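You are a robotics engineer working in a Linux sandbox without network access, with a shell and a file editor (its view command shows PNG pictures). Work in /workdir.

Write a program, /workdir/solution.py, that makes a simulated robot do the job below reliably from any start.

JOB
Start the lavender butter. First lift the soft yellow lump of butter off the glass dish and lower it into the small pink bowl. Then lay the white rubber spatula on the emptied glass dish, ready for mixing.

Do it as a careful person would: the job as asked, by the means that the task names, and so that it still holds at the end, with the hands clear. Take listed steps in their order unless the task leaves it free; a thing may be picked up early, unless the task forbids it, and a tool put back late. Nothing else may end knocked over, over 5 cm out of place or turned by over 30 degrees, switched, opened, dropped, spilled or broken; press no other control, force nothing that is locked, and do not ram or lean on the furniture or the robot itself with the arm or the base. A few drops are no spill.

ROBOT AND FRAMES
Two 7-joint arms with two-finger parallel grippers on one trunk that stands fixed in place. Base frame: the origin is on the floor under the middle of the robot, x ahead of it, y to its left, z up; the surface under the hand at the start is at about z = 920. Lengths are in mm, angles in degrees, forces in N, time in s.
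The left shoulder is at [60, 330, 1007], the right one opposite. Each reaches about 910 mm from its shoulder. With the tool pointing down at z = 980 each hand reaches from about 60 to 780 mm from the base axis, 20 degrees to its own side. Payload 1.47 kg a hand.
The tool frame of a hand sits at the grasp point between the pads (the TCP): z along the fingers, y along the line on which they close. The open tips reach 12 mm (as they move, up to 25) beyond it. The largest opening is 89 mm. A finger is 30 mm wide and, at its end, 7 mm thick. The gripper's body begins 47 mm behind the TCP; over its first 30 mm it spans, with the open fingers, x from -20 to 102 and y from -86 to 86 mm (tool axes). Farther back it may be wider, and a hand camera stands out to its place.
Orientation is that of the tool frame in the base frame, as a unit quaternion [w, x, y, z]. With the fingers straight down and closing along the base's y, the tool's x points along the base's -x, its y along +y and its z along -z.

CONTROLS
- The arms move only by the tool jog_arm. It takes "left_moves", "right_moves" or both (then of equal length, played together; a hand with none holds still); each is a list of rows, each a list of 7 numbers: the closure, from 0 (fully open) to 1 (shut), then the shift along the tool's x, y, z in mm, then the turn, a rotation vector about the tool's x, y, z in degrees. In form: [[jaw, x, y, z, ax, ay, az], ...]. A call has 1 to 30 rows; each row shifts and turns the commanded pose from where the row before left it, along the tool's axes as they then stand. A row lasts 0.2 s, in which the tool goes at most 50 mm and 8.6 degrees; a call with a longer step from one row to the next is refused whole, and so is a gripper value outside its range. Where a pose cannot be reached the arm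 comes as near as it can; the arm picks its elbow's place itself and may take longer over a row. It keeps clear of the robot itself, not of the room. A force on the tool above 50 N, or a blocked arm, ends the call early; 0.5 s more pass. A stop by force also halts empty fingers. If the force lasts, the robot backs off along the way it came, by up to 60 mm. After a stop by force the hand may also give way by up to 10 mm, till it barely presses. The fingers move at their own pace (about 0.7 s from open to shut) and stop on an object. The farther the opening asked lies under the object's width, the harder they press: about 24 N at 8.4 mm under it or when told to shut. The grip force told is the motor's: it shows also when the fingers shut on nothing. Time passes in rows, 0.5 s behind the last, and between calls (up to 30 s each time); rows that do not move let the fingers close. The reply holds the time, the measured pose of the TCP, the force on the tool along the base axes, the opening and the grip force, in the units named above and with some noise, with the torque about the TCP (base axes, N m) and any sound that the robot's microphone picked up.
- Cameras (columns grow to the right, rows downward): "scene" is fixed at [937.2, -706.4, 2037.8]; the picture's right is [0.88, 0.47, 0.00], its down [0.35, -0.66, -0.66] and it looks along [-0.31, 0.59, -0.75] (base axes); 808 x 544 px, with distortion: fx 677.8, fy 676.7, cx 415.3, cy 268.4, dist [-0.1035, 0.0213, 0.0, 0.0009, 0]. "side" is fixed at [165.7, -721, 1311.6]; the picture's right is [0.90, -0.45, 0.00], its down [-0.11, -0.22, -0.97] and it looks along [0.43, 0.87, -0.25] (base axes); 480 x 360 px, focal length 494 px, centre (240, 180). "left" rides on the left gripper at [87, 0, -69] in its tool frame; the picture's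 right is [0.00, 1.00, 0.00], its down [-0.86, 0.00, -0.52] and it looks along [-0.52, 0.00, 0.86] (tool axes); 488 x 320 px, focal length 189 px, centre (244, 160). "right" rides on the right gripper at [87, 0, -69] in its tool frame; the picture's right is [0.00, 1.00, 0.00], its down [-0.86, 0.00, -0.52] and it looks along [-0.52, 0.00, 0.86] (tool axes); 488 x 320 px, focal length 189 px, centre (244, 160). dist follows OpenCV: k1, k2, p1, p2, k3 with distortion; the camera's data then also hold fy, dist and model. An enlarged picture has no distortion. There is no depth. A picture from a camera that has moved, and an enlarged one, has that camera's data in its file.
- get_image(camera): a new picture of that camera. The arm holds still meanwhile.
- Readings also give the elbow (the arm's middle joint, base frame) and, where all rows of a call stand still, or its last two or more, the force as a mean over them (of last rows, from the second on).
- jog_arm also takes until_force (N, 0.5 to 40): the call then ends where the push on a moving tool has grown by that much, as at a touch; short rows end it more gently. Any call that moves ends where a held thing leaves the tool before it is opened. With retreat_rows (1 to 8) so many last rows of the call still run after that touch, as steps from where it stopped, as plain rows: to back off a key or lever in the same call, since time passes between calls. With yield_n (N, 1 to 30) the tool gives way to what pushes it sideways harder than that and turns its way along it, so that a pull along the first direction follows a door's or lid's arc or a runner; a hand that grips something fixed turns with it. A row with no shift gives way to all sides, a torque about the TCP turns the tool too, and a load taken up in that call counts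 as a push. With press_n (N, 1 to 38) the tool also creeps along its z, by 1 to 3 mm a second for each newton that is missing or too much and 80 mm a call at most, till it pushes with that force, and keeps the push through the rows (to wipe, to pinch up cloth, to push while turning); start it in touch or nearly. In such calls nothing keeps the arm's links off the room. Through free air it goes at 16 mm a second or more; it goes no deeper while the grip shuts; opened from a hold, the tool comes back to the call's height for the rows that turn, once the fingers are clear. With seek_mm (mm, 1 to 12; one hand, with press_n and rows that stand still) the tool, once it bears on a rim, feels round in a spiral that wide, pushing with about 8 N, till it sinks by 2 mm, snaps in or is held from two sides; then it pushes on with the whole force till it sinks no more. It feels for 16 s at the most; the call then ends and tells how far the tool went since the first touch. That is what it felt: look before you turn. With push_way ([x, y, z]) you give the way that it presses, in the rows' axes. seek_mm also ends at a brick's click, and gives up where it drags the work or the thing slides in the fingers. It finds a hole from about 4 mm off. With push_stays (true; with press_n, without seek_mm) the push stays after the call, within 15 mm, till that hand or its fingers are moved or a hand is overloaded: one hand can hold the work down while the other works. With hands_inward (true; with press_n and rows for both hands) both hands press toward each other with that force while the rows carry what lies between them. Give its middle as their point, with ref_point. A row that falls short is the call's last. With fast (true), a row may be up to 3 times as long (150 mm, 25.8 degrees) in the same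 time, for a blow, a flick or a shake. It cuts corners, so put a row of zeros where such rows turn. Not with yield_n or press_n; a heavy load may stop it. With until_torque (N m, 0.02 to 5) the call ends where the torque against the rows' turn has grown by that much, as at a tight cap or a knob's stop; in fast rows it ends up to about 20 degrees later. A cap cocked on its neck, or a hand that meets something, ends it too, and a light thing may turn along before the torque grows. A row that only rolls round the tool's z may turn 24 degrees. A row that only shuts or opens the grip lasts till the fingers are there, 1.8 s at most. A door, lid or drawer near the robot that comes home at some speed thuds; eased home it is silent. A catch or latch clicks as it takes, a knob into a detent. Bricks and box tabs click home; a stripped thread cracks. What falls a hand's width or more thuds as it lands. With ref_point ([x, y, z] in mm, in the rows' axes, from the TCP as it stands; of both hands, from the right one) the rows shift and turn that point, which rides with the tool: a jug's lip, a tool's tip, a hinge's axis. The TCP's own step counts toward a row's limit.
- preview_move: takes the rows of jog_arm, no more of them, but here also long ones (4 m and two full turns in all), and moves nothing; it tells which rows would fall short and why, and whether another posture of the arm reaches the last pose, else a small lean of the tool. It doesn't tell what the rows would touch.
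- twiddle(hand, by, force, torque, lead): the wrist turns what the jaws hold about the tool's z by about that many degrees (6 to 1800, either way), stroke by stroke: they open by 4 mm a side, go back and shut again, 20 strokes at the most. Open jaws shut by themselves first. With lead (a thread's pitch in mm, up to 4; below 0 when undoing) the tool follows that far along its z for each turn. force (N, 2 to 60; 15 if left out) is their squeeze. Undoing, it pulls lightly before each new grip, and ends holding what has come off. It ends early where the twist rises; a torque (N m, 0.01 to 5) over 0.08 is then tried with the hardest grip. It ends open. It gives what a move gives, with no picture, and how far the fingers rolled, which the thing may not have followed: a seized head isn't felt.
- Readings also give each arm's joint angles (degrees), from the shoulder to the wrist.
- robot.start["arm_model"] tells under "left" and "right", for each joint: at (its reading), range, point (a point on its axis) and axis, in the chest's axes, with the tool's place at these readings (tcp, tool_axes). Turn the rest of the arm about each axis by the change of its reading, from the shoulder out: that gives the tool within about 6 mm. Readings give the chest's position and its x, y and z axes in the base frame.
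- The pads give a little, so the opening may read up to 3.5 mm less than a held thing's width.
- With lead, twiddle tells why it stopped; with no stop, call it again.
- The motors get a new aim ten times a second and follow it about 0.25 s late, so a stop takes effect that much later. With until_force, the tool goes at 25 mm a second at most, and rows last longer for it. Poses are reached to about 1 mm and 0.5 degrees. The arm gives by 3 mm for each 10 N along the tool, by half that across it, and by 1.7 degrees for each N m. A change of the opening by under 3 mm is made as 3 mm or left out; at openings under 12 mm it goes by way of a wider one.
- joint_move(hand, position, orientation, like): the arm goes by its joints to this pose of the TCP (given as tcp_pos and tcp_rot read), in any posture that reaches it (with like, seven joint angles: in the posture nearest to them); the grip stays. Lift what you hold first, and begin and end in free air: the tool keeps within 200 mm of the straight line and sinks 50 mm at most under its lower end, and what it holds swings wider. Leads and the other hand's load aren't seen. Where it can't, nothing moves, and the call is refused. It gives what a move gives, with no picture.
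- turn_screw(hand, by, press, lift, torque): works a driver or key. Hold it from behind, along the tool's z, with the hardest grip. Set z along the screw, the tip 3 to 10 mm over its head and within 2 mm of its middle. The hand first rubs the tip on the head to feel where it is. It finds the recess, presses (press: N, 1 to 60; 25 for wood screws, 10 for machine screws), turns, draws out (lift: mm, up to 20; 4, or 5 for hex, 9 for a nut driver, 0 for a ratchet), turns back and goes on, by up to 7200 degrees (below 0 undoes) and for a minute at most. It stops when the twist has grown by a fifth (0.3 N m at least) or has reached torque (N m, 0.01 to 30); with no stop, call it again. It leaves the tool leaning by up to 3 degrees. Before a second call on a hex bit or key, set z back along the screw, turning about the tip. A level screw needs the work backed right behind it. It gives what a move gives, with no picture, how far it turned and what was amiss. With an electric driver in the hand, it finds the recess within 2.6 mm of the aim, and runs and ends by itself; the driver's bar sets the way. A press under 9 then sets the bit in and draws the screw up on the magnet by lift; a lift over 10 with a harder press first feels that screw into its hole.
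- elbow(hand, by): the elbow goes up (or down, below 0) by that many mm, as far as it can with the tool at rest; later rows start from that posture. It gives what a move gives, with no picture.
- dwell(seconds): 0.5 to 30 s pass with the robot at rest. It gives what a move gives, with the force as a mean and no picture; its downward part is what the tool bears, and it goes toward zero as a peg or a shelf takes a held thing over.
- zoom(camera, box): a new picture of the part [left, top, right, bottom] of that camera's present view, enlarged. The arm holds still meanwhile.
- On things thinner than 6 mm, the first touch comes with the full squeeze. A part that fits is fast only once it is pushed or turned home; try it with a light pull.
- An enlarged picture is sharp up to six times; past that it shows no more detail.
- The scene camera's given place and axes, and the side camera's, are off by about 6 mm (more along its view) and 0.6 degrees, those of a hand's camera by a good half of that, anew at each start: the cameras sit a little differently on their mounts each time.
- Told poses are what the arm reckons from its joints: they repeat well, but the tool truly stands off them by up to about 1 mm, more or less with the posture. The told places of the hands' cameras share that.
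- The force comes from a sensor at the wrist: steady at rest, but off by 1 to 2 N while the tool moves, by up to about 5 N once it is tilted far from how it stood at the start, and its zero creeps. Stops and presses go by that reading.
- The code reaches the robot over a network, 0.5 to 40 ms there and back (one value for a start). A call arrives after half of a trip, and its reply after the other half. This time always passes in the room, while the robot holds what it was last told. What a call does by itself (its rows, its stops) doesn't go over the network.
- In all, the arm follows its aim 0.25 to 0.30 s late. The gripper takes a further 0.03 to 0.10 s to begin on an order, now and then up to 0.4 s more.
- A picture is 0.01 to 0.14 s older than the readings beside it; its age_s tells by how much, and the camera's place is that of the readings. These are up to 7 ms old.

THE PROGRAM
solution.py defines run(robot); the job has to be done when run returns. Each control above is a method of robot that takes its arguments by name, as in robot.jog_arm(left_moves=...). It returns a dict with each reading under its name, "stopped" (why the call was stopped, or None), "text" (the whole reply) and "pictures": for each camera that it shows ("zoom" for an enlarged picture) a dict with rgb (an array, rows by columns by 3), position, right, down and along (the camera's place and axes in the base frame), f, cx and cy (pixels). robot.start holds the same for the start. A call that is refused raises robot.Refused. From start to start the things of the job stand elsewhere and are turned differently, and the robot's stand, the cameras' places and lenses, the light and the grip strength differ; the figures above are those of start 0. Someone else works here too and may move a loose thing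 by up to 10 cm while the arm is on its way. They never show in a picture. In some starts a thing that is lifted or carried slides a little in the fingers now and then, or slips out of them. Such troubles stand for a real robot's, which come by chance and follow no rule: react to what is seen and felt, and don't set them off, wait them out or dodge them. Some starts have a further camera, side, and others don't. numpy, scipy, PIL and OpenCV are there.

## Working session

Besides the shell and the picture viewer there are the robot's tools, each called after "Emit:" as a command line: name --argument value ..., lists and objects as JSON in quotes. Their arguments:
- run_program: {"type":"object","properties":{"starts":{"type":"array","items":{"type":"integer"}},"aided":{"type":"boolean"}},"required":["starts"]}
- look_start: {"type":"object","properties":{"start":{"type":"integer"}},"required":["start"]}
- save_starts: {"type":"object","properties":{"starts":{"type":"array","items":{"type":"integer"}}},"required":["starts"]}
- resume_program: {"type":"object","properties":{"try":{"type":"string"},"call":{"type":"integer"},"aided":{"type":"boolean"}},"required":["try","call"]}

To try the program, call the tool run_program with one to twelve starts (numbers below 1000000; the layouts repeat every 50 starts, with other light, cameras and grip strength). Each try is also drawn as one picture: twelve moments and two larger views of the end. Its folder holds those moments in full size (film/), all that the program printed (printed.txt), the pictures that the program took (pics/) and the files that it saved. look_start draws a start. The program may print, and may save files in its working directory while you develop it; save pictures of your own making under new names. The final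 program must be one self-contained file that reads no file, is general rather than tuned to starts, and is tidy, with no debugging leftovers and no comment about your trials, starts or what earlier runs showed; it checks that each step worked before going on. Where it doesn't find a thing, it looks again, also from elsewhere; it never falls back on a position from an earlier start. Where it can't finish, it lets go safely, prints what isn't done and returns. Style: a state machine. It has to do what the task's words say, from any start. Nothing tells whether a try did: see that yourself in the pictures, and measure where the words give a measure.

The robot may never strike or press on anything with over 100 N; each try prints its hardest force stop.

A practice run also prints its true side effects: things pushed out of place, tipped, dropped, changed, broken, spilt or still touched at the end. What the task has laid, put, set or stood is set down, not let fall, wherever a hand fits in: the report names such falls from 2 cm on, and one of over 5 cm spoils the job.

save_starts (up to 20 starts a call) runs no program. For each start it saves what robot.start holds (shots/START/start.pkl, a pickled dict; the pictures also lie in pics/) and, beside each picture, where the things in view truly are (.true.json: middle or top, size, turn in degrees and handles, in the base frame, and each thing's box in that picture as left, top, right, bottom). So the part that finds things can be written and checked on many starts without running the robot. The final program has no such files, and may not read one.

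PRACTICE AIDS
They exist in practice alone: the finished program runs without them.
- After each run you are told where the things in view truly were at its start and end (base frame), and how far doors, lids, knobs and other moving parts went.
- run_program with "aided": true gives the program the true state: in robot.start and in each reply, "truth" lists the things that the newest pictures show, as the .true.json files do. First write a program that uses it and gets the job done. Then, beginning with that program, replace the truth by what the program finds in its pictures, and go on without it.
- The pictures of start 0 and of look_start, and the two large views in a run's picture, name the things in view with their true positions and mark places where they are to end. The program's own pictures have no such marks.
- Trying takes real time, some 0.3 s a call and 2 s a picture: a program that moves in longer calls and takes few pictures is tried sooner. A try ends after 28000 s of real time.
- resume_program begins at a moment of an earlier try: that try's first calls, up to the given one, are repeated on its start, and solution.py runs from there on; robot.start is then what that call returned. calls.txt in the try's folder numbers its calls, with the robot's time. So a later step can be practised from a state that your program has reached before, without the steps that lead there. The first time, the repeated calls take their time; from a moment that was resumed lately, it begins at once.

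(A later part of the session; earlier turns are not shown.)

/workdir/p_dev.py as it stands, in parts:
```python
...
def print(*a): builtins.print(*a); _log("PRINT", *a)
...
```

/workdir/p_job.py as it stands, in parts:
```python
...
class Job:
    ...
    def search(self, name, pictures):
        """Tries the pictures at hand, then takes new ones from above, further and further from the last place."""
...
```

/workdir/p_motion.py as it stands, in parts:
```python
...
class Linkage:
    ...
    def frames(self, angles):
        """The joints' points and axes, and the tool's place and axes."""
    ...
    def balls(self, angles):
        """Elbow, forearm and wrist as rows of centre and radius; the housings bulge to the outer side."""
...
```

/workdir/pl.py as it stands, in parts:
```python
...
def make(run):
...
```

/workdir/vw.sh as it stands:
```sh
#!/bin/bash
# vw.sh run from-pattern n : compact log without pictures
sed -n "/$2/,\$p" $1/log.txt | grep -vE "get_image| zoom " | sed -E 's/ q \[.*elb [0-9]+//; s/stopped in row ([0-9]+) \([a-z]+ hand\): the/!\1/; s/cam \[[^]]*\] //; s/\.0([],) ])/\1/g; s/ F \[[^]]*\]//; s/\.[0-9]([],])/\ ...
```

Emit:
run_program --starts '[162,114,127,126,122,115,103,105,107,109,119,123]' --aided true

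```text
start 162: the program ran to its end; ended at 131 s after 85 calls; force stops 0; side effects: none; picture: runs/019_start162/film.png
truly, at the start (base frame, mm): butter lump middle [486.0, -76.0, 938.0]; pink bowl top [411.0, 197.0, 927.0], turned 177.0 degrees; rubber spatula middle [867.0, -120.0, 928.0], turned -84.0 degrees; glass dish middle [485.0, -74.0, 935.0], turned 76.0 degrees; jar cap middle [575.0, -259.0, 1032.0], turned 117.0 degrees; teaspoon middle [375.0, 17.0, 928.0], turned -83.0 degrees; lavender sprig middle [473.0, -262.0, 924.0], turned -176.0 degrees; lavender jar middle [575.0, -259.0, 976.0], turned 117.0 degrees; small bowl middle [411.0, 197.0, 957.0], turned 177.0 degrees; dish towel middle [499.0, -354.0, 938.0], its own corners [[574.0, -317.0, 934.0], [573.0, -388.0, 927.0], [592.0, -387.0, 939.0], [604.0, -339.0, 926.0]], 20% lying open; corn cob middle [478.0, 448.0, 1077.0], turned -90.0 degrees; lavender sprig middle [683.0, -325.0, 924.0], turned -170.0 degrees
truly, at the end (base frame, mm): butter lump middle [415.0, 199.0, 943.0]; pink bowl top [412.0, 197.0, 927.0], turned 178.0 degrees; rubber spatula middle [486.0, -74.0, 953.0], turned -150.0 degrees; glass dish middle [485.0, -74.0, 935.0], turned 76.0 degrees; corn cob middle [478.0, 448.0, 1077.0], turned -90.0 degrees; corn cob middle [554.0, 476.0, 1076.0], turned 90.0 degrees; grill plate middle [592.0, 478.0, 1048.0], turned 90.0 degrees; chicken drumstick middle [629.0, 397.0, 1066.0]; chicken thigh middle [652.0, 568.0, 1066.0]; jar cap middle [575.0, -259.0, 1032.0], turned 117.0 degrees; dish towel middle [499.0, -354.0, 938.0], its own corners [[574.0, -317.0, 934.0], [573.0, -388.0, 927.0], [592.0, -387.0, 939.0], [604.0, -339.0, 926.0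]], 20% lying open; electric grill middle [592.0, 478.0, 980.0], turned 90.0 degrees; chicken drumstick middle [709.0, 502.0, 1066.0]; chicken thigh middle [702.0, 391.0, 1065.0]; lavender sprig middle [473.0, -262.0, 924.0], turned -176.0 degrees; small bowl middle [412.0, 197.0, 957.0], turned 178.0 degrees

start 114: the program ran to its end; ended at 165 s after 101 calls; force stops 0; side effects: none; picture: runs/019_start114/film.png
truly, at the start (base frame, mm): butter lump middle [486.0, -76.0, 938.0]; pink bowl top [512.0, 178.0, 927.0], turned 160.0 degrees; rubber spatula middle [863.0, 42.0, 928.0], turned 110.0 degrees; glass dish middle [485.0, -74.0, 935.0], turned 76.0 degrees; teaspoon middle [375.0, 17.0, 928.0], turned -83.0 degrees; jar cap middle [575.0, -259.0, 1032.0], turned 117.0 degrees; small bowl middle [512.0, 178.0, 957.0], turned 160.0 degrees; lavender sprig middle [473.0, -262.0, 924.0], turned -176.0 degrees; corn cob middle [478.0, 448.0, 1077.0], turned -90.0 degrees; lavender jar middle [575.0, -259.0, 976.0], turned 117.0 degrees
truly, at the end (base frame, mm): butter lump middle [512.0, 178.0, 944.0]; rubber spatula middle [485.0, -75.0, 953.0], turned 131.0 degrees; glass dish middle [485.0, -74.0, 935.0], turned 76.0 degrees; corn cob middle [478.0, 448.0, 1077.0], turned -90.0 degrees; corn cob middle [554.0, 476.0, 1076.0], turned 90.0 degrees; grill plate middle [592.0, 478.0, 1048.0], turned 90.0 degrees; chicken drumstick middle [629.0, 396.0, 1066.0]; chicken thigh middle [653.0, 568.0, 1066.0]; jar cap middle [575.0, -259.0, 1032.0], turned 117.0 degrees; dish towel middle [499.0, -354.0, 938.0], its own corners [[574.0, -317.0, 934.0], [573.0, -388.0, 927.0], [592.0, -387.0, 939.0], [604.0, -340.0, 926.0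]], 20% lying open; electric grill middle [592.0, 478.0, 980.0], turned 90.0 degrees; chicken drumstick middle [709.0, 502.0, 1066.0]; chicken thigh middle [702.0, 391.0, 1065.0]; lavender sprig middle [473.0, -262.0, 924.0], turned -176.0 degrees; lavender jar middle [575.0, -259.0, 976.0], turned 117.0 degrees; large mug middle [676.0, -410.0, 982.0], turned -54.0 degrees
truly, parts that move: middle island drawer slides from 0 (shut) to 370 (open) mm: 0 at the start, 0 to 0 on the way, 0 at the end

start 127: the program ran to its end; ended at 114 s after 72 calls; force stops 0; side effects: none; picture: runs/019_start127/film.png
truly, at the start (base frame, mm): butter lump middle [536.0, -76.0, 938.0]; pink bowl top [584.0, 158.0, 927.0], turned 90.0 degrees; rubber spatula middle [877.0, -152.0, 928.0], turned 163.0 degrees; glass dish middle [535.0, -74.0, 935.0], turned 76.0 degrees; teaspoon middle [425.0, 17.0, 928.0], turned -83.0 degrees; jar cap middle [625.0, -259.0, 1032.0], turned 117.0 degrees; small bowl middle [584.0, 158.0, 957.0], turned 90.0 degrees; lavender sprig middle [523.0, -262.0, 924.0], turned -176.0 degrees
truly, at the end (base frame, mm): butter lump middle [572.0, 150.0, 943.0]; pink bowl top [580.0, 156.0, 927.0], turned 88.0 degrees; rubber spatula middle [538.0, -68.0, 953.0], turned -151.0 degrees; glass dish middle [535.0, -74.0, 935.0], turned 76.0 degrees; corn cob middle [528.0, 448.0, 1077.0], turned -90.0 degrees; corn cob middle [604.0, 476.0, 1076.0], turned 90.0 degrees; grill plate middle [642.0, 478.0, 1048.0], turned 90.0 degrees; chicken drumstick middle [679.0, 397.0, 1066.0]; dish towel middle [549.0, -354.0, 938.0], its own corners [[624.0, -317.0, 934.0], [623.0, -388.0, 927.0], [642.0, -387.0, 939.0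], [654.0, -339.0, 926.0]], 20% lying open; chicken thigh middle [702.0, 568.0, 1066.0]; jar cap middle [625.0, -259.0, 1032.0], turned 117.0 degrees; electric grill middle [642.0, 478.0, 980.0], turned 90.0 degrees; lavender sprig middle [523.0, -262.0, 924.0], turned -176.0 degrees; chicken drumstick middle [759.0, 503.0, 1066.0]; chicken thigh middle [752.0, 391.0, 1065.0]

start 126: the program ran to its end; ended at 109 s after 72 calls; force stops 0; side effects: none; picture: runs/019_start126/film.png
truly, at the start (base frame, mm): butter lump middle [586.0, -76.0, 938.0]; pink bowl top [536.0, 190.0, 927.0], turned -100.0 degrees; rubber spatula middle [880.0, 142.0, 928.0], turned 21.0 degrees; glass dish middle [585.0, -74.0, 935.0], turned 76.0 degrees; small bowl middle [536.0, 190.0, 957.0], turned -100.0 degrees; teaspoon middle [475.0, 17.0, 928.0], turned -83.0 degrees; corn cob middle [578.0, 448.0, 1077.0], turned -90.0 degrees
truly, at the end (base frame, mm): butter lump middle [533.0, 184.0, 943.0]; pink bowl top [533.0, 189.0, 927.0], turned -99.0 degrees; rubber spatula middle [574.0, -61.0, 953.0], turned -39.0 degrees; glass dish middle [585.0, -74.0, 935.0], turned 76.0 degrees; corn cob middle [578.0, 448.0, 1077.0], turned -90.0 degrees; corn cob middle [654.0, 476.0, 1076.0], turned 90.0 degrees; grill plate middle [692.0, 478.0, 1048.0], turned 90.0 degrees; chicken drumstick middle [729.0, 397.0, 1066.0]; dish towel middle [599.0, -354.0, 938.0], its own corners [[674.0, -317.0, 934.0], [673.0, -388.0, 927.0], [692.0, -387.0, 939.0], [704.0, -339.0, 926.0]], 20% lying open; jar cap middle [675.0, -259.0, 1032.0], turned 117.0 degrees; chicken thigh middle [752.0, 568.0, 1066.0]
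truly, parts that move: grill dial turns from 0 (shut) to 230 (open) degrees: 0 at the start, 0 to 0 on the way, 0 at the end

start 122: the program ran to its end; ended at 161 s after 94 calls; force stops 0; side effects: none; picture: runs/019_start122/film.png
truly, at the start (base frame, mm): butter lump middle [486.0, -26.0, 938.0]; pink bowl top [516.0, 220.0, 927.0], turned 90.0 degrees; rubber spatula middle [857.0, 164.0, 928.0], turned -53.0 degrees; glass dish middle [485.0, -24.0, 935.0], turned 76.0 degrees; jar cap middle [575.0, -209.0, 1032.0], turned 117.0 degrees; teaspoon middle [375.0, 67.0, 928.0], turned -83.0 degrees; lavender sprig middle [473.0, -212.0, 924.0], turned -176.0 degrees; lavender jar middle [575.0, -209.0, 976.0], turned 117.0 degrees; small bowl middle [516.0, 220.0, 957.0], turned 90.0 degrees; dish towel middle [499.0, -304.0, 938.0], its own corners [[574.0, -267.0, 934.0], [573.0, -338.0, 927.0], [592.0, -337.0, 939.0], [604.0, -289.0, 926.0]], 20% lying open
truly, at the end (base frame, mm): butter lump middle [514.0, 215.0, 943.0]; rubber spatula middle [485.0, -23.0, 953.0], turned -130.0 degrees; glass dish middle [485.0, -24.0, 935.0], turned 76.0 degrees; corn cob middle [478.0, 498.0, 1077.0], turned -90.0 degrees; corn cob middle [554.0, 526.0, 1076.0], turned 90.0 degrees; grill plate middle [592.0, 528.0, 1048.0], turned 90.0 degrees; chicken drumstick middle [629.0, 447.0, 1066.0]; chicken thigh middle [652.0, 618.0, 1066.0]; electric grill middle [592.0, 528.0, 980.0], turned 90.0 degrees; chicken thigh middle [702.0, 441.0, 1065.0]; dish towel middle [499.0, -304.0, 938.0], its own corners [[574.0, -267.0, 934.0], [573.0, -338.0, 927.0], [592.0, -337.0, 939.0], [604.0, -289.0, 926.0]], 20% lying open; chicken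 drumstick middle [709.0, 552.0, 1066.0]; jar cap middle [575.0, -209.0, 1032.0], turned 117.0 degrees; small bowl middle [515.0, 219.0, 957.0], turned 90.0 degrees; large mug middle [676.0, -360.0, 982.0], turned -54.0 degrees; lavender sprig middle [473.0, -212.0, 924.0], turned -176.0 degrees

start 115: the program ran to its end; ended at 171 s after 104 calls; force stops 0; side effects: none; picture: runs/019_start115/film.png
truly, at the start (base frame, mm): butter lump middle [536.0, -26.0, 938.0]; pink bowl top [584.0, 208.0, 927.0], turned 90.0 degrees; rubber spatula middle [861.0, 62.0, 928.0], turned 119.0 degrees; glass dish middle [535.0, -24.0, 935.0], turned 76.0 degrees; jar cap middle [625.0, -209.0, 1032.0], turned 117.0 degrees; lavender sprig middle [523.0, -212.0, 924.0], turned -176.0 degrees; teaspoon middle [425.0, 67.0, 928.0], turned -83.0 degrees; lavender jar middle [625.0, -209.0, 976.0], turned 117.0 degrees; dish towel middle [549.0, -304.0, 938.0], its own corners [[624.0, -267.0, 934.0], [623.0, -338.0, 927.0], [642.0, -337.0, 939.0], [654.0, -290.0, 926.0]], 20% lying open; corn cob middle [528.0, 498.0, 1077.0], turned -90.0 degrees; small bowl middle [584.0, 208.0, 957.0], turned 90.0 degrees; corn cob middle [604.0, 526.0, 1076.0], turned 90.0 degrees
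truly, at the end (base frame, mm): butter lump middle [584.0, 206.0, 943.0]; pink bowl top [584.0, 208.0, 927.0], turned 90.0 degrees; rubber spatula middle [539.0, -27.0, 953.0], turned 140.0 degrees; glass dish middle [535.0, -24.0, 935.0], turned 76.0 degrees; corn cob middle [528.0, 498.0, 1077.0], turned -90.0 degrees; corn cob middle [604.0, 526.0, 1076.0], turned 90.0 degrees; grill plate middle [642.0, 528.0, 1048.0], turned 90.0 degrees; chicken drumstick middle [679.0, 446.0, 1066.0]; chicken thigh middle [703.0, 618.0, 1066.0]; dish towel middle [549.0, -304.0, 938.0], its own corners [[624.0, -267.0, 934.0], [623.0, -338.0, 927.0], [642.0, -337.0, 939.0], [654.0, -290.0, 926.0]], 20% lying open; electric grill middle [642.0, 528.0, 980.0], turned 90.0 degrees; chicken thigh middle [752.0, 441.0, 1065.0]; jar cap middle [625.0, -209.0, 1032.0], turned 117.0 degrees; chicken drumstick middle [759.0, 552.0, 1066.0]
TAKE_SPATULA: the fingers closed on no spatula

start 103: the program ran to its end; ended at 108 s after 74 calls; force stops 0; side effects: none; picture: runs/019_start103/film.png
truly, at the start (base frame, mm): butter lump middle [536.0, -26.0, 938.0]; pink bowl top [514.0, 244.0, 927.0], turned -12.0 degrees; rubber spatula middle [798.0, 0.0, 928.0], turned 143.0 degrees; glass dish middle [535.0, -24.0, 935.0], turned 76.0 degrees; jar cap middle [625.0, -209.0, 1032.0], turned 117.0 degrees; lavender sprig middle [523.0, -212.0, 924.0], turned -176.0 degrees; teaspoon middle [425.0, 67.0, 928.0], turned -83.0 degrees; lavender jar middle [625.0, -209.0, 976.0], turned 117.0 degrees; dish towel middle [549.0, -304.0, 938.0], its own corners [[624.0, -267.0, 934.0], [623.0, -338.0, 927.0], [642.0, -337.0, 939.0], [654.0, -290.0, 926.0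]], 20% lying open; small bowl middle [514.0, 244.0, 957.0], turned -12.0 degrees; corn cob middle [528.0, 498.0, 1077.0], turned -90.0 degrees; corn cob middle [604.0, 526.0, 1076.0], turned 90.0 degrees
truly, at the end (base frame, mm): butter lump middle [493.0, 239.0, 946.0]; pink bowl top [510.0, 244.0, 927.0], turned -11.0 degrees; rubber spatula middle [538.0, -22.0, 953.0], turned 143.0 degrees; glass dish middle [535.0, -24.0, 935.0], turned 76.0 degrees; corn cob middle [528.0, 498.0, 1077.0], turned -90.0 degrees; corn cob middle [604.0, 526.0, 1076.0], turned 90.0 degrees; grill plate middle [642.0, 528.0, 1048.0], turned 90.0 degrees; chicken drumstick middle [679.0, 446.0, 1066.0]; dish towel middle [549.0, -304.0, 938.0], its own corners [[624.0, -267.0, 934.0], [623.0, -338.0, 927.0], [642.0, -337.0, 939.0], [654.0, -290.0, 926.0]], 20% lying open; chicken thigh middle [703.0, 618.0, 1066.0]; small bowl middle [510.0, 244.0, 957.0], turned -11.0 degrees; electric grill middle [642.0, 528.0, 980.0], turned 90.0 degrees; jar cap middle [625.0, -209.0, 1032.0], turned 117.0 degrees; chicken thigh middle [752.0, 441.0, 1065.0]; chicken drumstick middle [759.0, 552.0, 1066.0]

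start 105: the program ran to its end; ended at 105 s after 72 calls; force stops 0; side effects: none; picture: runs/019_start105/film.png
truly, at the start (base frame, mm): butter lump middle [466.0, -10.0, 938.0]; pink bowl top [484.0, 208.0, 927.0], turned 90.0 degrees; rubber spatula middle [648.0, -109.0, 928.0], turned 118.0 degrees; glass dish middle [465.0, -8.0, 935.0], turned 84.0 degrees; teaspoon middle [325.0, 67.0, 928.0], turned -83.0 degrees; jar cap middle [525.0, -209.0, 1032.0], turned 117.0 degrees; small bowl middle [484.0, 208.0, 957.0], turned 90.0 degrees; lavender sprig middle [423.0, -212.0, 924.0], turned -176.0 degrees; lavender jar middle [525.0, -209.0, 976.0], turned 117.0 degrees; dish towel middle [449.0, -304.0, 938.0], its own corners [[524.0, -267.0, 934.0], [523.0, -338.0, 927.0], [542.0, -337.0, 939.0], [554.0, -289.0, 926.0]], 20% lying open; corn cob middle [428.0, 498.0, 1077.0], turned -90.0 degrees
truly, at the end (base frame, mm): butter lump middle [506.0, 211.0, 948.0]; pink bowl top [483.0, 209.0, 927.0], turned 91.0 degrees; rubber spatula middle [463.0, -6.0, 953.0], turned 140.0 degrees; glass dish middle [465.0, -8.0, 935.0], turned 84.0 degrees; corn cob middle [428.0, 498.0, 1077.0], turned -90.0 degrees; corn cob middle [504.0, 526.0, 1076.0], turned 90.0 degrees; grill plate middle [542.0, 528.0, 1048.0], turned 90.0 degrees; chicken drumstick middle [579.0, 447.0, 1066.0]; chicken thigh middle [602.0, 618.0, 1066.0]; chicken thigh middle [652.0, 441.0, 1065.0]; electric grill middle [542.0, 528.0, 980.0], turned 90.0 degrees; chicken drumstick middle [659.0, 552.0, 1066.0]; dish towel middle [449.0, -304.0, 938.0], its own corners [[524.0, -267.0, 934.0], [523.0, -338.0, 927.0], [542.0, -337.0, 939.0], [554.0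, -289.0, 926.0]], 20% lying open; jar cap middle [525.0, -209.0, 1032.0], turned 117.0 degrees; large mug middle [626.0, -360.0, 982.0], turned -54.0 degrees; small bowl middle [483.0, 209.0, 957.0], turned 91.0 degrees

start 107: the program ran to its end; ended at 106 s after 74 calls; force stops 0; side effects: none; picture: runs/019_start107/film.png
truly, at the start (base frame, mm): butter lump middle [503.0, -85.0, 938.0]; pink bowl top [534.0, 158.0, 927.0], turned 90.0 degrees; rubber spatula middle [677.0, -100.0, 928.0], turned -63.0 degrees; glass dish middle [504.0, -87.0, 935.0], turned -87.0 degrees; jar cap middle [575.0, -259.0, 1032.0], turned 117.0 degrees; lavender sprig middle [473.0, -262.0, 924.0], turned -176.0 degrees; lavender jar middle [575.0, -259.0, 976.0], turned 117.0 degrees; teaspoon middle [375.0, 17.0, 928.0], turned -83.0 degrees; dish towel middle [499.0, -354.0, 938.0], its own corners [[574.0, -317.0, 934.0], [573.0, -388.0, 927.0], [592.0, -387.0, 939.0], [604.0, -339.0, 926.0]], 20% lying open; small bowl middle [534.0, 158.0, 957.0], turned 90.0 degrees; corn cob middle [478.0, 448.0, 1077.0], turned -90.0 degrees
truly, at the end (base frame, mm): butter lump middle [536.0, 154.0, 944.0]; pink bowl top [537.0, 158.0, 927.0], turned 92.0 degrees; rubber spatula middle [503.0, -87.0, 953.0], turned -50.0 degrees; glass dish middle [504.0, -87.0, 935.0], turned -87.0 degrees; corn cob middle [478.0, 448.0, 1077.0], turned -90.0 degrees; corn cob middle [554.0, 476.0, 1076.0], turned 90.0 degrees; grill plate middle [592.0, 478.0, 1048.0], turned 90.0 degrees; chicken drumstick middle [629.0, 397.0, 1066.0]; chicken thigh middle [652.0, 568.0, 1066.0]; jar cap middle [575.0, -259.0, 1032.0], turned 117.0 degrees; dish towel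 middle [499.0, -354.0, 938.0], its own corners [[574.0, -317.0, 934.0], [573.0, -388.0, 927.0], [592.0, -387.0, 939.0], [604.0, -339.0, 926.0]], 20% lying open; electric grill middle [592.0, 478.0, 980.0], turned 90.0 degrees; chicken drumstick middle [709.0, 502.0, 1066.0]; chicken thigh middle [702.0, 391.0, 1065.0]; lavender sprig middle [473.0, -262.0, 924.0], turned -176.0 degrees; lavender jar middle [575.0, -259.0, 976.0], turned 117.0 degrees

start 109: the program ran to its end; ended at 172 s after 137 calls; force stops 0; side effects: none; picture: runs/019_start109/film.png
truly, at the start (base frame, mm): butter lump middle [486.0, -26.0, 938.0]; pink bowl top [494.0, 226.0, 927.0], turned 8.0 degrees; rubber spatula middle [782.0, -104.0, 928.0], turned -55.0 degrees; glass dish middle [485.0, -24.0, 935.0], turned 76.0 degrees; small bowl middle [494.0, 226.0, 957.0], turned 8.0 degrees; teaspoon middle [375.0, 67.0, 928.0], turned -83.0 degrees; jar cap middle [575.0, -209.0, 1032.0], turned 117.0 degrees; corn cob middle [478.0, 498.0, 1077.0], turned -90.0 degrees; lavender sprig middle [473.0, -212.0, 924.0], turned -176.0 degrees; chicken drumstick middle [629.0, 446.0, 1066.0]; lavender jar middle [575.0, -209.0, 976.0], turned 117.0 degrees; corn cob middle [554.0, 526.0, 1076.0], turned 90.0 degrees; dish towel middle [499.0, -304.0, 938.0], its own corners [[574.0, -267.0, 934.0], [573.0, -338.0, 927.0], [592.0, -337.0, 939.0], [604.0, -290.0, 926.0]], 20% lying open
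truly, at the end (base frame, mm): butter lump middle [496.0, 223.0, 943.0]; pink bowl top [495.0, 226.0, 927.0], turned 9.0 degrees; rubber spatula middle [480.0, -25.0, 953.0], turned 30.0 degrees; glass dish middle [485.0, -24.0, 935.0], turned 76.0 degrees; corn cob middle [478.0, 498.0, 1077.0], turned -90.0 degrees; corn cob middle [554.0, 526.0, 1076.0], turned 90.0 degrees; grill plate middle [592.0, 528.0, 1048.0], turned 90.0 degrees; chicken drumstick middle [629.0, 446.0, 1066.0]; chicken thigh middle [653.0, 618.0, 1066.0]; electric grill middle [592.0, 528.0, 980.0], turned 90.0 degrees; chicken thigh middle [702.0, 441.0, 1065.0]; dish towel middle [499.0, -304.0, 938.0], its own corners [[574.0, -267.0, 934.0], [573.0, -338.0, 927.0], [592.0, -337.0, 939.0], [604.0, -290.0, 926.0]], 20% lying open; chicken drumstick middle [709.0, 552.0, 1066.0]; jar cap middle [575.0, -209.0, 1032.0], turned 117.0 degrees; small bowl middle [495.0, 226.0, 957.0], turned 9.0 degrees; large mug middle [676.0, -360.0, 982.0], turned -54.0 degrees
LAY_SPATULA: the dish does not stay in one place

start 119: the program ran to its end; ended at 145 s after 93 calls; force stops 0; side effects: none; picture: runs/019_start119/film.png
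truly, at the start (base frame, mm): butter lump middle [486.0, -76.0, 938.0]; pink bowl top [510.0, 167.0, 927.0], turned -29.0 degrees; rubber spatula middle [771.0, 168.0, 928.0], turned -178.0 degrees; glass dish middle [485.0, -74.0, 935.0], turned 76.0 degrees; corn cob middle [478.0, 448.0, 1077.0], turned -90.0 degrees; small bowl middle [510.0, 167.0, 957.0], turned -29.0 degrees; teaspoon middle [375.0, 17.0, 928.0], turned -83.0 degrees; corn cob middle [554.0, 476.0, 1076.0], turned 90.0 degrees; chicken drumstick middle [629.0, 397.0, 1066.0]; jar cap middle [575.0, -259.0, 1032.0], turned 117.0 degrees; grill plate middle [592.0, 478.0, 1048.0], turned 90.0 degrees; lavender sprig middle [473.0, -262.0, 924.0], turned -176.0 degrees; lavender jar middle [575.0, -259.0, 976.0], turned 117.0 degrees; chicken thigh middle [702.0, 391.0, 1065.0]
truly, at the end (base frame, mm): butter lump middle [517.0, 169.0, 944.0]; pink bowl top [512.0, 168.0, 927.0], turned -28.0 degrees; rubber spatula middle [488.0, -70.0, 953.0], turned 140.0 degrees; glass dish middle [486.0, -74.0, 935.0], turned 76.0 degrees; corn cob middle [478.0, 448.0, 1077.0], turned -90.0 degrees; corn cob middle [554.0, 476.0, 1076.0], turned 90.0 degrees; grill plate middle [592.0, 478.0, 1048.0], turned 90.0 degrees; chicken drumstick middle [629.0, 397.0, 1066.0]; chicken thigh middle [652.0, 568.0, 1066.0]; jar cap middle [575.0, -259.0, 1032.0], turned 117.0 degrees; dish towel middle [499.0, -354.0, 938.0], its own corners [[574.0, -317.0, 934.0], [573.0, -388.0, 927.0], [592.0, -387.0, 939.0], [604.0, -339.0, 926.0]], 20% lying open; electric grill middle [592.0, 478.0, 980.0], turned 90.0 degrees; chicken drumstick middle [709.0, 502.0, 1066.0]; chicken thigh middle [702.0, 391.0,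 1065.0]; lavender sprig middle [473.0, -262.0, 924.0], turned -176.0 degrees; lavender jar middle [575.0, -259.0, 976.0], turned 117.0 degrees
truly, parts that move: grill dial turns from 0 (shut) to 230 (open) degrees: 0 at the start, 0 to 0 on the way, 0 at the end
TAKE_SPATULA: the fingers closed on no spatula

start 123: the program ran to its end; ended at 202 s after 116 calls; force stops 0; side effects: none; picture: runs/019_start123/film.png
truly, at the start (base frame, mm): butter lump middle [499.0, -66.0, 938.0]; pink bowl top [514.0, 162.0, 927.0], turned -62.0 degrees; rubber spatula middle [784.0, -36.0, 928.0], turned -114.0 degrees; glass dish middle [500.0, -68.0, 935.0], turned -90.0 degrees; jar cap middle [575.0, -259.0, 1032.0], turned 117.0 degrees; lavender sprig middle [473.0, -262.0, 924.0], turned -176.0 degrees; lavender jar middle [575.0, -259.0, 976.0], turned 117.0 degrees; teaspoon middle [375.0, 17.0, 928.0], turned -83.0 degrees; dish towel middle [499.0, -354.0, 938.0], its own corners [[574.0, -317.0, 934.0], [573.0, -388.0, 927.0], [592.0, -387.0, 939.0], [604.0, -339.0, 926.0]], 20% lying open; small bowl middle [514.0, 162.0, 957.0], turned -62.0 degrees; corn cob middle [478.0, 448.0, 1077.0], turned -90.0 degrees
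truly, at the end (base frame, mm): butter lump middle [521.0, 163.0, 943.0]; pink bowl top [515.0, 162.0, 927.0], turned -61.0 degrees; rubber spatula middle [499.0, -64.0, 953.0], turned -150.0 degrees; glass dish middle [500.0, -68.0, 935.0], turned -90.0 degrees; corn cob middle [478.0, 448.0, 1077.0], turned -90.0 degrees; corn cob middle [554.0, 476.0, 1076.0], turned 90.0 degrees; grill plate middle [592.0, 478.0, 1048.0], turned 90.0 degrees; chicken drumstick middle [629.0, 397.0, 1066.0]; chicken thigh middle [652.0, 568.0, 1066.0]; jar cap middle [569.0, -260.0, 1032.0], turned 114.0 degrees; dish towel middle [499.0, -354.0, 938.0], its own corners [[574.0, -317.0, 934.0], [573.0, -388.0, 927.0], [592.0, -387.0, 939.0], [604.0, -339.0, 926.0]], 20% lying open; electric grill middle [592.0, 478.0, 980.0], turned 90.0 degrees; chicken drumstick middle [709.0, 502.0, 1066.0]; chicken thigh middle [702.0, 391.0, 1065.0]; lavender sprig middle [473.0, -262.0, 924.0], turned -176.0 degrees; lavender jar middle [569.0, -260.0, 976.0], turned 114.0 degrees
TAKE_SPATULA: something is in the way to the spatula
```

```bash
cd /workdir && ./vw.sh runs/019_start123 "find spatula 400" 200 | sed -n '/plan right/,$p' | grep -n "" | sed -n '1,200p' | awk '/TRUE rubber|jar|plan|felt|PRINT|find spat|!/' | head -50; echo =====;  ./vw.sh runs/019_start109 "ask0 " 200 | awk '/find dish|plan|felt|PRINT|TRUE glass/' | head -40
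```

```text
=====
   plan right [487, -25, 979] 30 45 open 35 along 0  cost 1.4 0 room 35 35 top 1007 stretch 311 cpu 0.0
   find dish 140 ([484, -18, 922], 0, 0.41)
   plan right [488, -15, 979] 40 45 open 35 along 0  cost 0.2 0 room 35 35 top 1007 stretch 316 cpu 0.0
   find dish 140 None
   find dish 140 None
   find dish 140 ([482, -30, 922], 0, 0.84)
   plan right [486, -27, 979] 40 45 open 35 along 0  cost 0.2 0 room 35 35 top 1007 stretch 309 cpu 0.0
   find dish 140 ([484, -18, 922], 0, 0.41)
   plan right [488, -15, 979] 40 45 open 35 along 0  cost 0.2 0 room 35 35 top 1008 stretch 316 cpu 0.0
   find dish 140 None
   find dish 140 None
   find dish 140 ([482, -30, 922], 0, 0.84)
   plan right [486, -27, 979] 40 45 open 35 along 0  cost 0.2 0 room 35 35 top 1007 stretch 309 cpu 0.0
   find dish 140 ([484, -18, 922], 0, 0.43)
   plan right [488, -15, 979] 40 45 open 35 along 0  cost 0.2 0 room 35 35 top 1008 stretch 316 cpu 0.0
   find dish 140 None
   find dish 140 None
   find dish 140 ([482, -30, 922], 0, 0.84)
   plan right [486, -27, 979] 40 45 open 35 along 0  cost 0.2 0 room 35 35 top 1007 stretch 309 cpu 0.0
   find dish 140 ([484, -18, 922], 0, 0.41)
   plan right [488, -15, 979] 40 45 open 35 along 0  cost 0.2 0 room 35 35 top 1007 stretch 316 cpu 0.0
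   find dish 140 None
   find dish 140 None
   find dish 140 ([482, -30, 922], 0, 0.84)
   plan right [486, -27, 979] 40 45 open 35 along 0  cost 0.2 0 room 35 35 top 1008 stretch 309 cpu 0.0
   find dish 140 ([484, -18, 922], 0, 0.41)
PRINT LAY_SPATULA: the dish does not stay in one place
   find dish 140 ([482, -27, 922], 0, 0.91)
   plan right [791, -117, 949] -19 25 open 62 along 12  cost 5 0 room 35 35 top 1280 stretch 623 cpu 0.3
   plan right [798, -111, 949] -19 25 open 62 along 12  cost 3.3 0 room 35 35 top 1017 stretch 631 cpu 0.2
   plan right [796, -109, 949] -19 25 open 62 along 12  cost 3.3 0 room 35 35 top 1017 stretch 631 cpu 0.2
   felt None -0.1 pitch 25
   plan right [494, -21, 980] 30 25 open 35 along 0  cost 1.1 0 room 35 35 top 1008 stretch 394 cpu 0.0
   find dish 140 ([485, -18, 922], 0, 0.45)
   plan right [497, -12, 980] 30 25 open 35 along 0  cost 0.2 0 room 35 35 top 1009 stretch 401 cpu 0.0
   find dish 140 ([484, -23, 922], 0, 0.46)
   plan right [495, -17, 980] 30 25 open 35 along 0  cost 0.1 0 room 35 35 top 1008 stretch 398 cpu 0.0
   felt spatula 0.2 pitch 25
   find dish 140 ([487, -18, 922], 0, 0.51)
   find dish 140 ([482, -27, 922], 0, 0.7)
```

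```bash
cd /workdir && n=$(grep -n "jar cap" runs/019_start123/log.txt | cut -d: -f1 | tr '\n' ' '); echo $n; grep -vE "get_image| zoom " runs/019_start123/log.txt | sed -E 's/ q \[.*elb [0-9]+//; s/cam \[[^]]*\] //' | awk '/plan right/{f=1} f' | cut -c1-170 | awk '/spatula/{g=1} g' | sed -n '1,75p'
```

```text
4 107 112 117 120 125 155
   find spatula 140.0 ([785.0, -32.5, 929.0], 246.0, 0.96)
   plan right [780.0, -44.0, 951.0] 66 35 open 50.0 along 12  cost 1.8 0.0 room 35 35 top 1015 stretch 621 cpu 0.2
44 t76.8 jog r n2 f ask89 [762.8, -83.3, 1012.7] [66.0, 35.0, -0.2] w 88.7 0.0 F [0.5, -0.6, 0.1] 
   find spatula 140.0 ([785.0, -31.2, 929.0], 246.0, 0.96)
   plan right [780.0, -43.0, 951.0] 66 35 open 50.0 along 12  cost 1.8 0.0 room 35 35 top 1013 stretch 621 cpu 0.2
46 t79.1 jog r n1 f ask50 [762.1, -82.3, 1012.3] [66.0, 34.9, -0.2] w 50.0 0.1 F [0.7, -0.8, 0.1] 
47 t82.5 jog r n14 f4.0 ask50 [779.6, -43.4, 963.5] [65.8, 35.2, 0.2] w 50.0 0.1 F [0.5, -0.5, -0.1] 
   TRUE rubber spatula [849.0, -20.0, 928.0] -101.0 1 [922.0, 934.0]
48 t84.3 jog r n18 f2.5 ask50 [779.6, -42.8, 952.8] [65.8, 35.2, 0.2] w 50.0 0.0 F [0.1, -0.7, 0.5] stopped in row 6 (right hand): the force
   felt None 1.7 pitch 35
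   find spatula 140.0 ([852.5, -2.5, 933.0], 261.0, 0.57)
50 t90.9 jog r n6 f ask50 [761.8, -82.4, 1011.6] [66.2, 35.3, 0.2] w 50.0 0.0 F [0.1, -0.5, 0.1] 
   find spatula 140.0 ([851.2, -13.8, 929.0], 259.0, 0.82)
   plan right [846.0, -30.0, 949.0] 55 50 open 62.0 along 12  cost 4.7 0.6 room 35 25 top 1012 stretch 633 cpu 0.2
52 t93.6 jog r n4 f ask89 [813.0, -77.4, 997.5] [55.3, 49.6, -0.4] w 88.7 0.0 F [0.2, -0.9, -0.3] 
   find spatula 140.0 ([850.0, -15.0, 929.0], 259.0, 0.95)
   plan right [844.0, -32.0, 949.0] 55 50 open 62.0 along 12  cost 4.5 0.6 room 35 25 top 998 stretch 631 cpu 0.2
54 t96.1 jog r n2 f ask89 [811.3, -79.0, 997.3] [55.1, 50.2, -0.0] w 88.7 0.1 F [0.5, -0.9, 0.0] 
   find spatula 140.0 ([850.0, -15.0, 929.0], 259.0, 0.95)
   plan right [844.0, -32.0, 949.0] 55 50 open 62.0 along 12  cost 4.5 0.6 room 35 25 top 997 stretch 631 cpu 0.2
56 t98.9 jog r n1 f ask62 [811.4, -79.0, 997.3] [55.0, 50.2, 0.0] w 61.9 0.0 F [0.5, -0.9, 0.0] 
57 t102.2 jog r n14 f4.0 ask62 [846.7, -33.2, 982.7] [56.3, 51.0, -2.0] w 61.9 0.0 F [0.5, -1.3, -0.2] 
   TRUE jar cap [587.0, -246.0, 1034.0] 117.0 9 [1016.0, 1051.0]
58 t103.5 jog r n25 f2.5 ask62 [848.9, -34.1, 985.9] [57.0, 51.6, -3.1] w 61.9 0.0 F [0.3, -1.0, -0.3] stopped in row 4 (right hand): the arm w
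59 t105.8 jog r n26 f2.5 ask62 [853.2, -37.3, 993.1] [59.1, 53.1, -6.4] w 61.9 0.1 F [0.2, -1.1, -0.7] stopped in row 10 (right hand): the arm 
   felt None 44.5 pitch 50
60 t107.4 jog r n5 f ask62 [810.8, -78.1, 994.5] [55.0, 50.1, 0.2] w 61.9 0.2 F [0.3, -0.8, -0.3] 
   TRUE jar cap [574.0, -259.0, 1032.0] 118.0 0 [1018.0, 1046.0]
   find spatula 140.0 ([848.8, -13.8, 929.0], 258.0, 0.7)
62 t112.8 jog r n1 f ask62 [811.8, -79.2, 997.0] [55.0, 50.1, 0.2] w 61.9 0.0 F [0.1, -1.1, -0.2] 
63 t116.2 jog r n14 f4.0 ask62 [846.7, -33.6, 980.0] [55.9, 50.6, -1.8] w 61.9 0.0 F [0.4, -1.2, -0.8] 
   TRUE jar cap [585.0, -247.0, 1034.0] 118.0 8 [1016.0, 1051.0]
64 t117.5 jog r n24 f2.5 ask62 [848.7, -34.0, 985.0] [56.8, 51.6, -3.0] w 61.9 0.0 F [0.4, -1.0, -0.3] stopped in row 5 (right hand): the arm w
65 t119.9 jog r n26 f2.5 ask62 [853.9, -38.4, 992.4] [58.9, 53.2, -6.2] w 61.9 0.1 F [0.6, -1.2, -0.6] stopped in row 10 (right hand): the arm 
   TRUE jar cap [583.0, -249.0, 1034.0] 119.0 7 [1017.0, 1050.0]
   felt None 43.8 pitch 50
PRINT TAKE_SPATULA: something is in the way to the spatula
66 t120.9 jog r n1 f ask77 [853.6, -38.0, 992.8] [59.0, 53.3, -6.4] w 76.9 0.1 F [0.4, -1.4, -0.6] 
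67 t121.8 jog r n2 f ask77 [823.5, -75.0, 1025.4] [58.8, 53.2, -5.9] w 76.9 0.0 F [0.5, -1.0, -0.9] 
   TRUE jar cap [576.0, -258.0, 1032.0] 119.0 1 [1018.0, 1046.0]
68 t124.2 jog r n8 f ask77 [778.0, -82.6, 1241.2] [59.0, 53.2, -6.0] w 76.9 0.1 F [0.2, -1.4, -0.2] 
69 t127.5 joi r n1 f ask89 [369.7, -470.0, 1280.2] [-115.2, -20.3, 0.1] w 76.9 0.1 F [0.3, -0.7, 0.0] 
70 t128.5 jog r n1 f ask89 [369.7, -469.9, 1280.4] [-115.2, -20.3, 0.1] w 88.7 0.0 F [0.3, -0.6, 0.1] 
   find dish 140.0 ([501.5, -72.5, 922.0], 0.0, 0.9)
   find bowl 140.0 ([516.5, 157.5, 994.0], 0.0, 0.91)
   find butter 140.0 ([524.1, 156.3, 940.0], 126.0, 0.0)
   find spatula 140.0 ([847.5, -26.2, 929.0], 258.0, 0.98)
   plan right [878.0, -51.0, 947.0] 0 55 open 70 along 0.0 DRAW110 cost 8.8 0.3 room 35 28 top 1280 stretch 626 cpu 0.3
74 t137.1 jog r n30 f ask89 [814.9, -50.0, 1044.2] [0.8, 54.8, -0.5] w 88.7 0.1 F [-0.4, -1.4, -1.5] 
75 t138.2 jog r n2 f ask89 [816.6, -51.2, 990.7] [-0.1, 55.2, -0.1] w 88.7 0.0 F [-0.2, -1.8, -1.7] 
   find spatula 140.0 ([852.5, -17.5, 929.0], 259.0, 0.96)
   plan right [883.0, -41.0, 947.0] 1 55 open 70 along 0.0 DRAW110 cost 6.8 0.0 room 35 34 top 991 stretch 634 cpu 0.2
77 t140.6 jog r n2 f ask89 [821.6, -41.8, 989.6] [0.8, 55.2, -0.0] w 88.7 0.1 F [-0.3, -1.7, -1.0] 
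   find spatula 140.0 ([852.5, -16.2, 929.0], 259.0, 0.88)
   plan right [883.0, -40.0, 947.0] 1 55 open 70 along 0.0 DRAW110 cost 6.8 0.0 room 35 34 top 990 stretch 635 cpu 0.2
79 t142.8 jog r n1 f ask70 [821.6, -41.8, 989.8] [1.6, 54.7, -0.3] w 70.0 0.1 F [-0.6, -1.4, -1.4] 
80 t146.2 jog r n14 f4.0 ask70 [883.5, -40.4, 958.3] [0.5, 54.9, 0.2] w 70.0 0.0 F [-0.4, -1.5, -1.4] 
81 t148.0 jog r n18 f2.5 ask70 [883.7, -40.5, 948.8] [0.6, 54.9, 0.1] w 70.0 0.1 F [-0.5, -1.3, -0.2] stopped in row 6 (right hand): the force
   felt None 1.9 pitch 55
   find spatula 140.0 None
83 t153.6 jog r n1 f ask70 [883.6, -40.7, 950.8] [0.6, 54.9, 0.1] w 70.0 0.0 F [-0.1, -1.5, -1.2] 
84 t156.4 jog r n11 f ask70 [774.6, -44.2, 953.2] [-0.0, 55.2, 0.8] w 70.0 0.1 F [2.4, -1.0, 2.2] 
   TRUE rubber spatula [770.0, -19.0, 928.0] -101.0 1 [922.0, 934.0]
   TRUE jar cap [569.0, -260.0, 1032.0] 114.0 0 [1018.0, 1045.0]
85 t158.2 jog r n2 f ask70 [779.3, -43.0, 990.6] [0.5, 54.9, 0.2] w 70.0 0.0 F [-0.2, -1.2, -1.4] 
   plan right [784.0, -29.0, 950.0] 67 35 open 56.0 along 12  cost 5.3 0.0 room 35 35 top 1012 stretch 631 cpu 0.4
86 t161.5 jog r n12 f ask89 [767.6, -69.5, 1011.7] [67.1, 35.3, 0.1] w 88.7 0.3 F [0.5, -0.7, 0.2] 
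   find spatula 140.0 ([769.0, -14.9, 929.0], 259.0, 0.96)
   plan right [768.0, -25.0, 950.0] 67 30 open 56.0 along 12  cost 2.6 0.0 room 35 35 top 1015 stretch 629 cpu 0.3
88 t164.3 jog r n2 f ask89 [753.5, -60.0, 1014.9] [66.9, 29.7, -0.0] w 88.7 0.0 F [0.5, -0.6, -0.2] 
   find spatula 140.0 ([770.3, -14.9, 929.0], 259.0, 0.97)
   plan right [769.0, -25.0, 950.0] 67 30 open 56.0 along 12  cost 2.5 0.0 room 35 35 top 1015 stretch 630 cpu 0.3
90 t167.0 jog r n1 f ask56 [753.8, -58.4, 1015.3] [67.6, 30.3, -0.4] w 56.0 0.0 F [0.4, -0.5, 0.0] 
91 t170.2 jog r n13 f4.0 ask56 [768.6, -23.8, 961.3] [66.7, 30.0, 0.4] w 56.0 0.0 F [0.2, -0.5, 0.0] 
92 t171.9 jog r n18 f2.5 ask56 [768.2, -23.6, 951.7] [66.7, 30.0, 0.4] w 56.0 0.1 F [0.1, -0.3, 1.1] stopped in row 6 (right hand): the force
```

```bash
cd /workdir && grep -E "^(56|57|58|59|83|84) " runs/019_start123/log.txt | cut -c1-200; cat > o3.py <<'E'
from pl import *
run='runs/019_start123'
job=make(run)
arm=job.arms[1]
P=job.obstacles.data
J=P[(np.hypot(P[:,0]-575,P[:,1]+259)<70)]
print(len(J))
for z in np.unique(J[:,2]):
    k=J[J[:,2]==z]; print(z,len(k),k[:,0].min(),k[:,0].max(),k[:,1].min(),k[:,1].max())
for n in (56,57,58,84):
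    m=re.search(r'^%d .* q (\[.*?\])'%n,open(run+'/log.txt').read(),re.M)
    q=np.array(eval(m[1]),float)
    pts,ax,pl,tool=arm.frames(q)
    B=np.array(arm.balls(q))
    print(n,q,pl.round())
    print(' elbow',pts[3].round(),'wrist',pts[5].round())
    for b in B:
        d=np.hypot(max(np.hypot(b[0]-575,b[1]+259)-23,0),max(b[2]-1045,0))-b[3]
        print('  ',b.round(),round(d), round(job.obstacles.query(b[:3])[0]+12-b[3]))
E
export OMP_NUM_THREADS=1 OPENBLAS_NUM_THREADS=1; timeout 550 python3 o3.py; ls runs/019_start123/film runs/019_start123/pics | head -80
```

```text
56 t98.9 jog r n1 f ask62 [811.4, -79.0, 997.3] [55.0, 50.2, 0.0] w 61.9 0.0 F [0.5, -0.9, 0.0] q [-6, 47, 30, 69, 23, 33, -62] elb 1175 
57 t102.2 jog r n14 f4.0 ask62 [846.7, -33.2, 982.7] [56.3, 51.0, -2.0] w 61.9 0.0 F [0.5, -1.3, -0.2] q [4, 60, 26, 48, 18, 37, -56] elb 1113 
58 t103.5 jog r n25 f2.5 ask62 [848.9, -34.1, 985.9] [57.0, 51.6, -3.1] w 61.9 0.0 F [0.3, -1.0, -0.3] q [4, 60, 26, 48, 18, 36, -57] elb 1115 stopped in row 4 (right hand): the arm w
59 t105.8 jog r n26 f2.5 ask62 [853.2, -37.3, 993.1] [59.1, 53.1, -6.4] w 61.9 0.1 F [0.2, -1.1, -0.7] q [3, 59, 28, 49, 18, 33, -58] elb 1118 stopped in row 10 (right hand): the arm 
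83 t153.6 jog r n1 f ask70 [883.6, -40.7, 950.8] [0.6, 54.9, 0.1] w 70.0 0.0 F [-0.1, -1.5, -1.2] q [17, 65, 10, 42, -54, 28, 55] elb 1083 
84 t156.4 jog r n11 f ask70 [774.6, -44.2, 953.2] [-0.0, 55.2, 0.8] w 70.0 0.1 F [2.4, -1.0, 2.2] q [26, 38, -5, 85, -72, 16, 87] elb 1208 
163
995.0 36 554.0 594.0 -296.0 -216.0
1005.0 39 554.0 594.0 -296.0 -216.0
1015.0 37 554.0 586.0 -296.0 -224.0
1025.0 30 554.0 586.0 -296.0 -232.0
1035.0 19 554.0 586.0 -288.0 -240.0
1045.0 2 554.0 562.0 -264.0 -256.0
56 [ -6.  47.  30.  69.  23.  33. -62.] [812. -83. 990.]
 elbow [ 307. -330. 1174.] wrist [ 635. -217. 1122.]
   [ 273. -352. 1207.   52.] 283 158
   [ 307. -330. 1174.   52.] 233 156
   [ 322. -385. 1151.   52.] 228 94
   [ 378. -351. 1161.   52.] 174 128
   [ 434. -316. 1171.   52.] 128 144
   [ 490. -282. 1181.   52.] 99 112
   [ 635. -217. 1122.   46.] 46 79
   [ 638. -260. 1083.   46.] 9 38
   [ 589. -267. 1115.   46.] 24 41
   [ 539. -274. 1148.   46.] 58 72
57 [  4.  60.  26.  48.  18.  37. -56.] [845. -35. 975.]
 elbow [ 335. -288. 1113.] wrist [ 667. -175. 1098.]
   [ 313. -312. 1154.   52.] 215 166
   [ 335. -288. 1113.   52.] 177 178
   [ 353. -342. 1089.   52.] 167 120
   [ 407. -309. 1106.   52.] 112 126
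   [ 462. -275. 1123.   52.] 68 82
   [ 516. -241. 1140.   52.] 50 63
   [ 667. -175. 1098.   46.] 69 92
   [ 676. -219. 1061.   46.] 42 68
   [ 623. -227. 1088.   46.] 9 44
   [ 570. -234. 1114.   46.] 23 40
58 [  4.  60.  26.  48.  18.  36. -57.] [848. -36. 978.]
 elbow [ 335. -288. 1113.] wrist [ 667. -175. 1098.]
   [ 313. -312. 1154.   52.] 215 166
   [ 335. -288. 1113.   52.] 177 178
   [ 353. -342. 1089.   52.] 167 120
   [ 407. -309. 1106.   52.] 112 126
   [ 462. -275. 1123.   52.] 68 82
   [ 516. -241. 1140.   52.] 50 63
   [ 667. -175. 1098.   46.] 69 92
   [ 676. -219. 1061.   46.] 42 68
   [ 623. -227. 1088.   46.] 9 44
   [ 570. -234. 1114.   46.] 23 40
84 [ 26.  38.  -5.  85. -72.  16.  87.] [772. -40. 946.]
 elbow [ 261. -237. 1206.] wrist [ 569. -119. 1085.]
   [ 222. -251. 1238.   52.] 330 274
   [ 261. -237. 1206.   52.] 281 262
   [ 284. -294. 1209.   52.] 264 205
   [ 335. -252. 1198.   52.] 214 228
   [ 385. -210. 1188.   52.] 173 186
   [ 435. -168. 1177.   52.] 143 158
   [ 569. -119. 1085.   46.] 78 92
   [ 603. -122. 1132.   46.] 100 122
   [ 547. -138. 1147.   46.] 98 119
   [ 491. -153. 1162.   46.] 116 134
runs/019_start123/film:
00_0s.png
01_11s.png
02_33s.png
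03_43s.png
04_62s.png
05_77s.png
06_96s.png
07_120s.png
08_137s.png
09_156s.png
10_186s.png
11_202s.png

runs/019_start123/pics:
000_left.json
000_left.png
000_right.json
000_right.png
000_scene.json
000_scene.png
000_side.json
000_side.png
006_scene.json
006_scene.png
007_left.json
007_left.png
008_right.json
008_right.png
011_left.json
011_left.png
013_left.json
013_left.png
018_left.json
018_left.png
028_left.json
028_left.png
030_left.json
030_left.png
036_left.json
036_left.png
048_scene.json
048_scene.png
049_left.json
049_left.png
050_right.json
050_right.png
054_right.json
054_right.png
057_right.json
057_right.png
062_right.json
062_right.png
065_right.json
065_right.png
067_right.json
067_right.png
070_right.json
070_right.png
077_right.json
077_right.png
090_scene.json
090_scene.png
091_left.json
091_left.png
092_right.json
092_right.png
096_right.json
096_right.png
098_right.json
098_right.png
103_right.json
103_right.png
109_right.json
109_right.png
111_right.json
111_right.png
116_right.json
116_right.png
122_right.json
```

```bash
cd /workdir && python3 - <<'E'
from PIL import Image
a=Image.open('runs/019_start123/film/07_120s.png'); print(a.size)
b=Image.open('runs/019_start123/pics/048_scene.png')
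W=Image.new('RGB',(a.width+b.width,max(a.height,b.height))); W.paste(a,(0,0)); W.paste(b,(a.width,0)); W.save('v/a.png')
E
```

```text
(640, 400)
```

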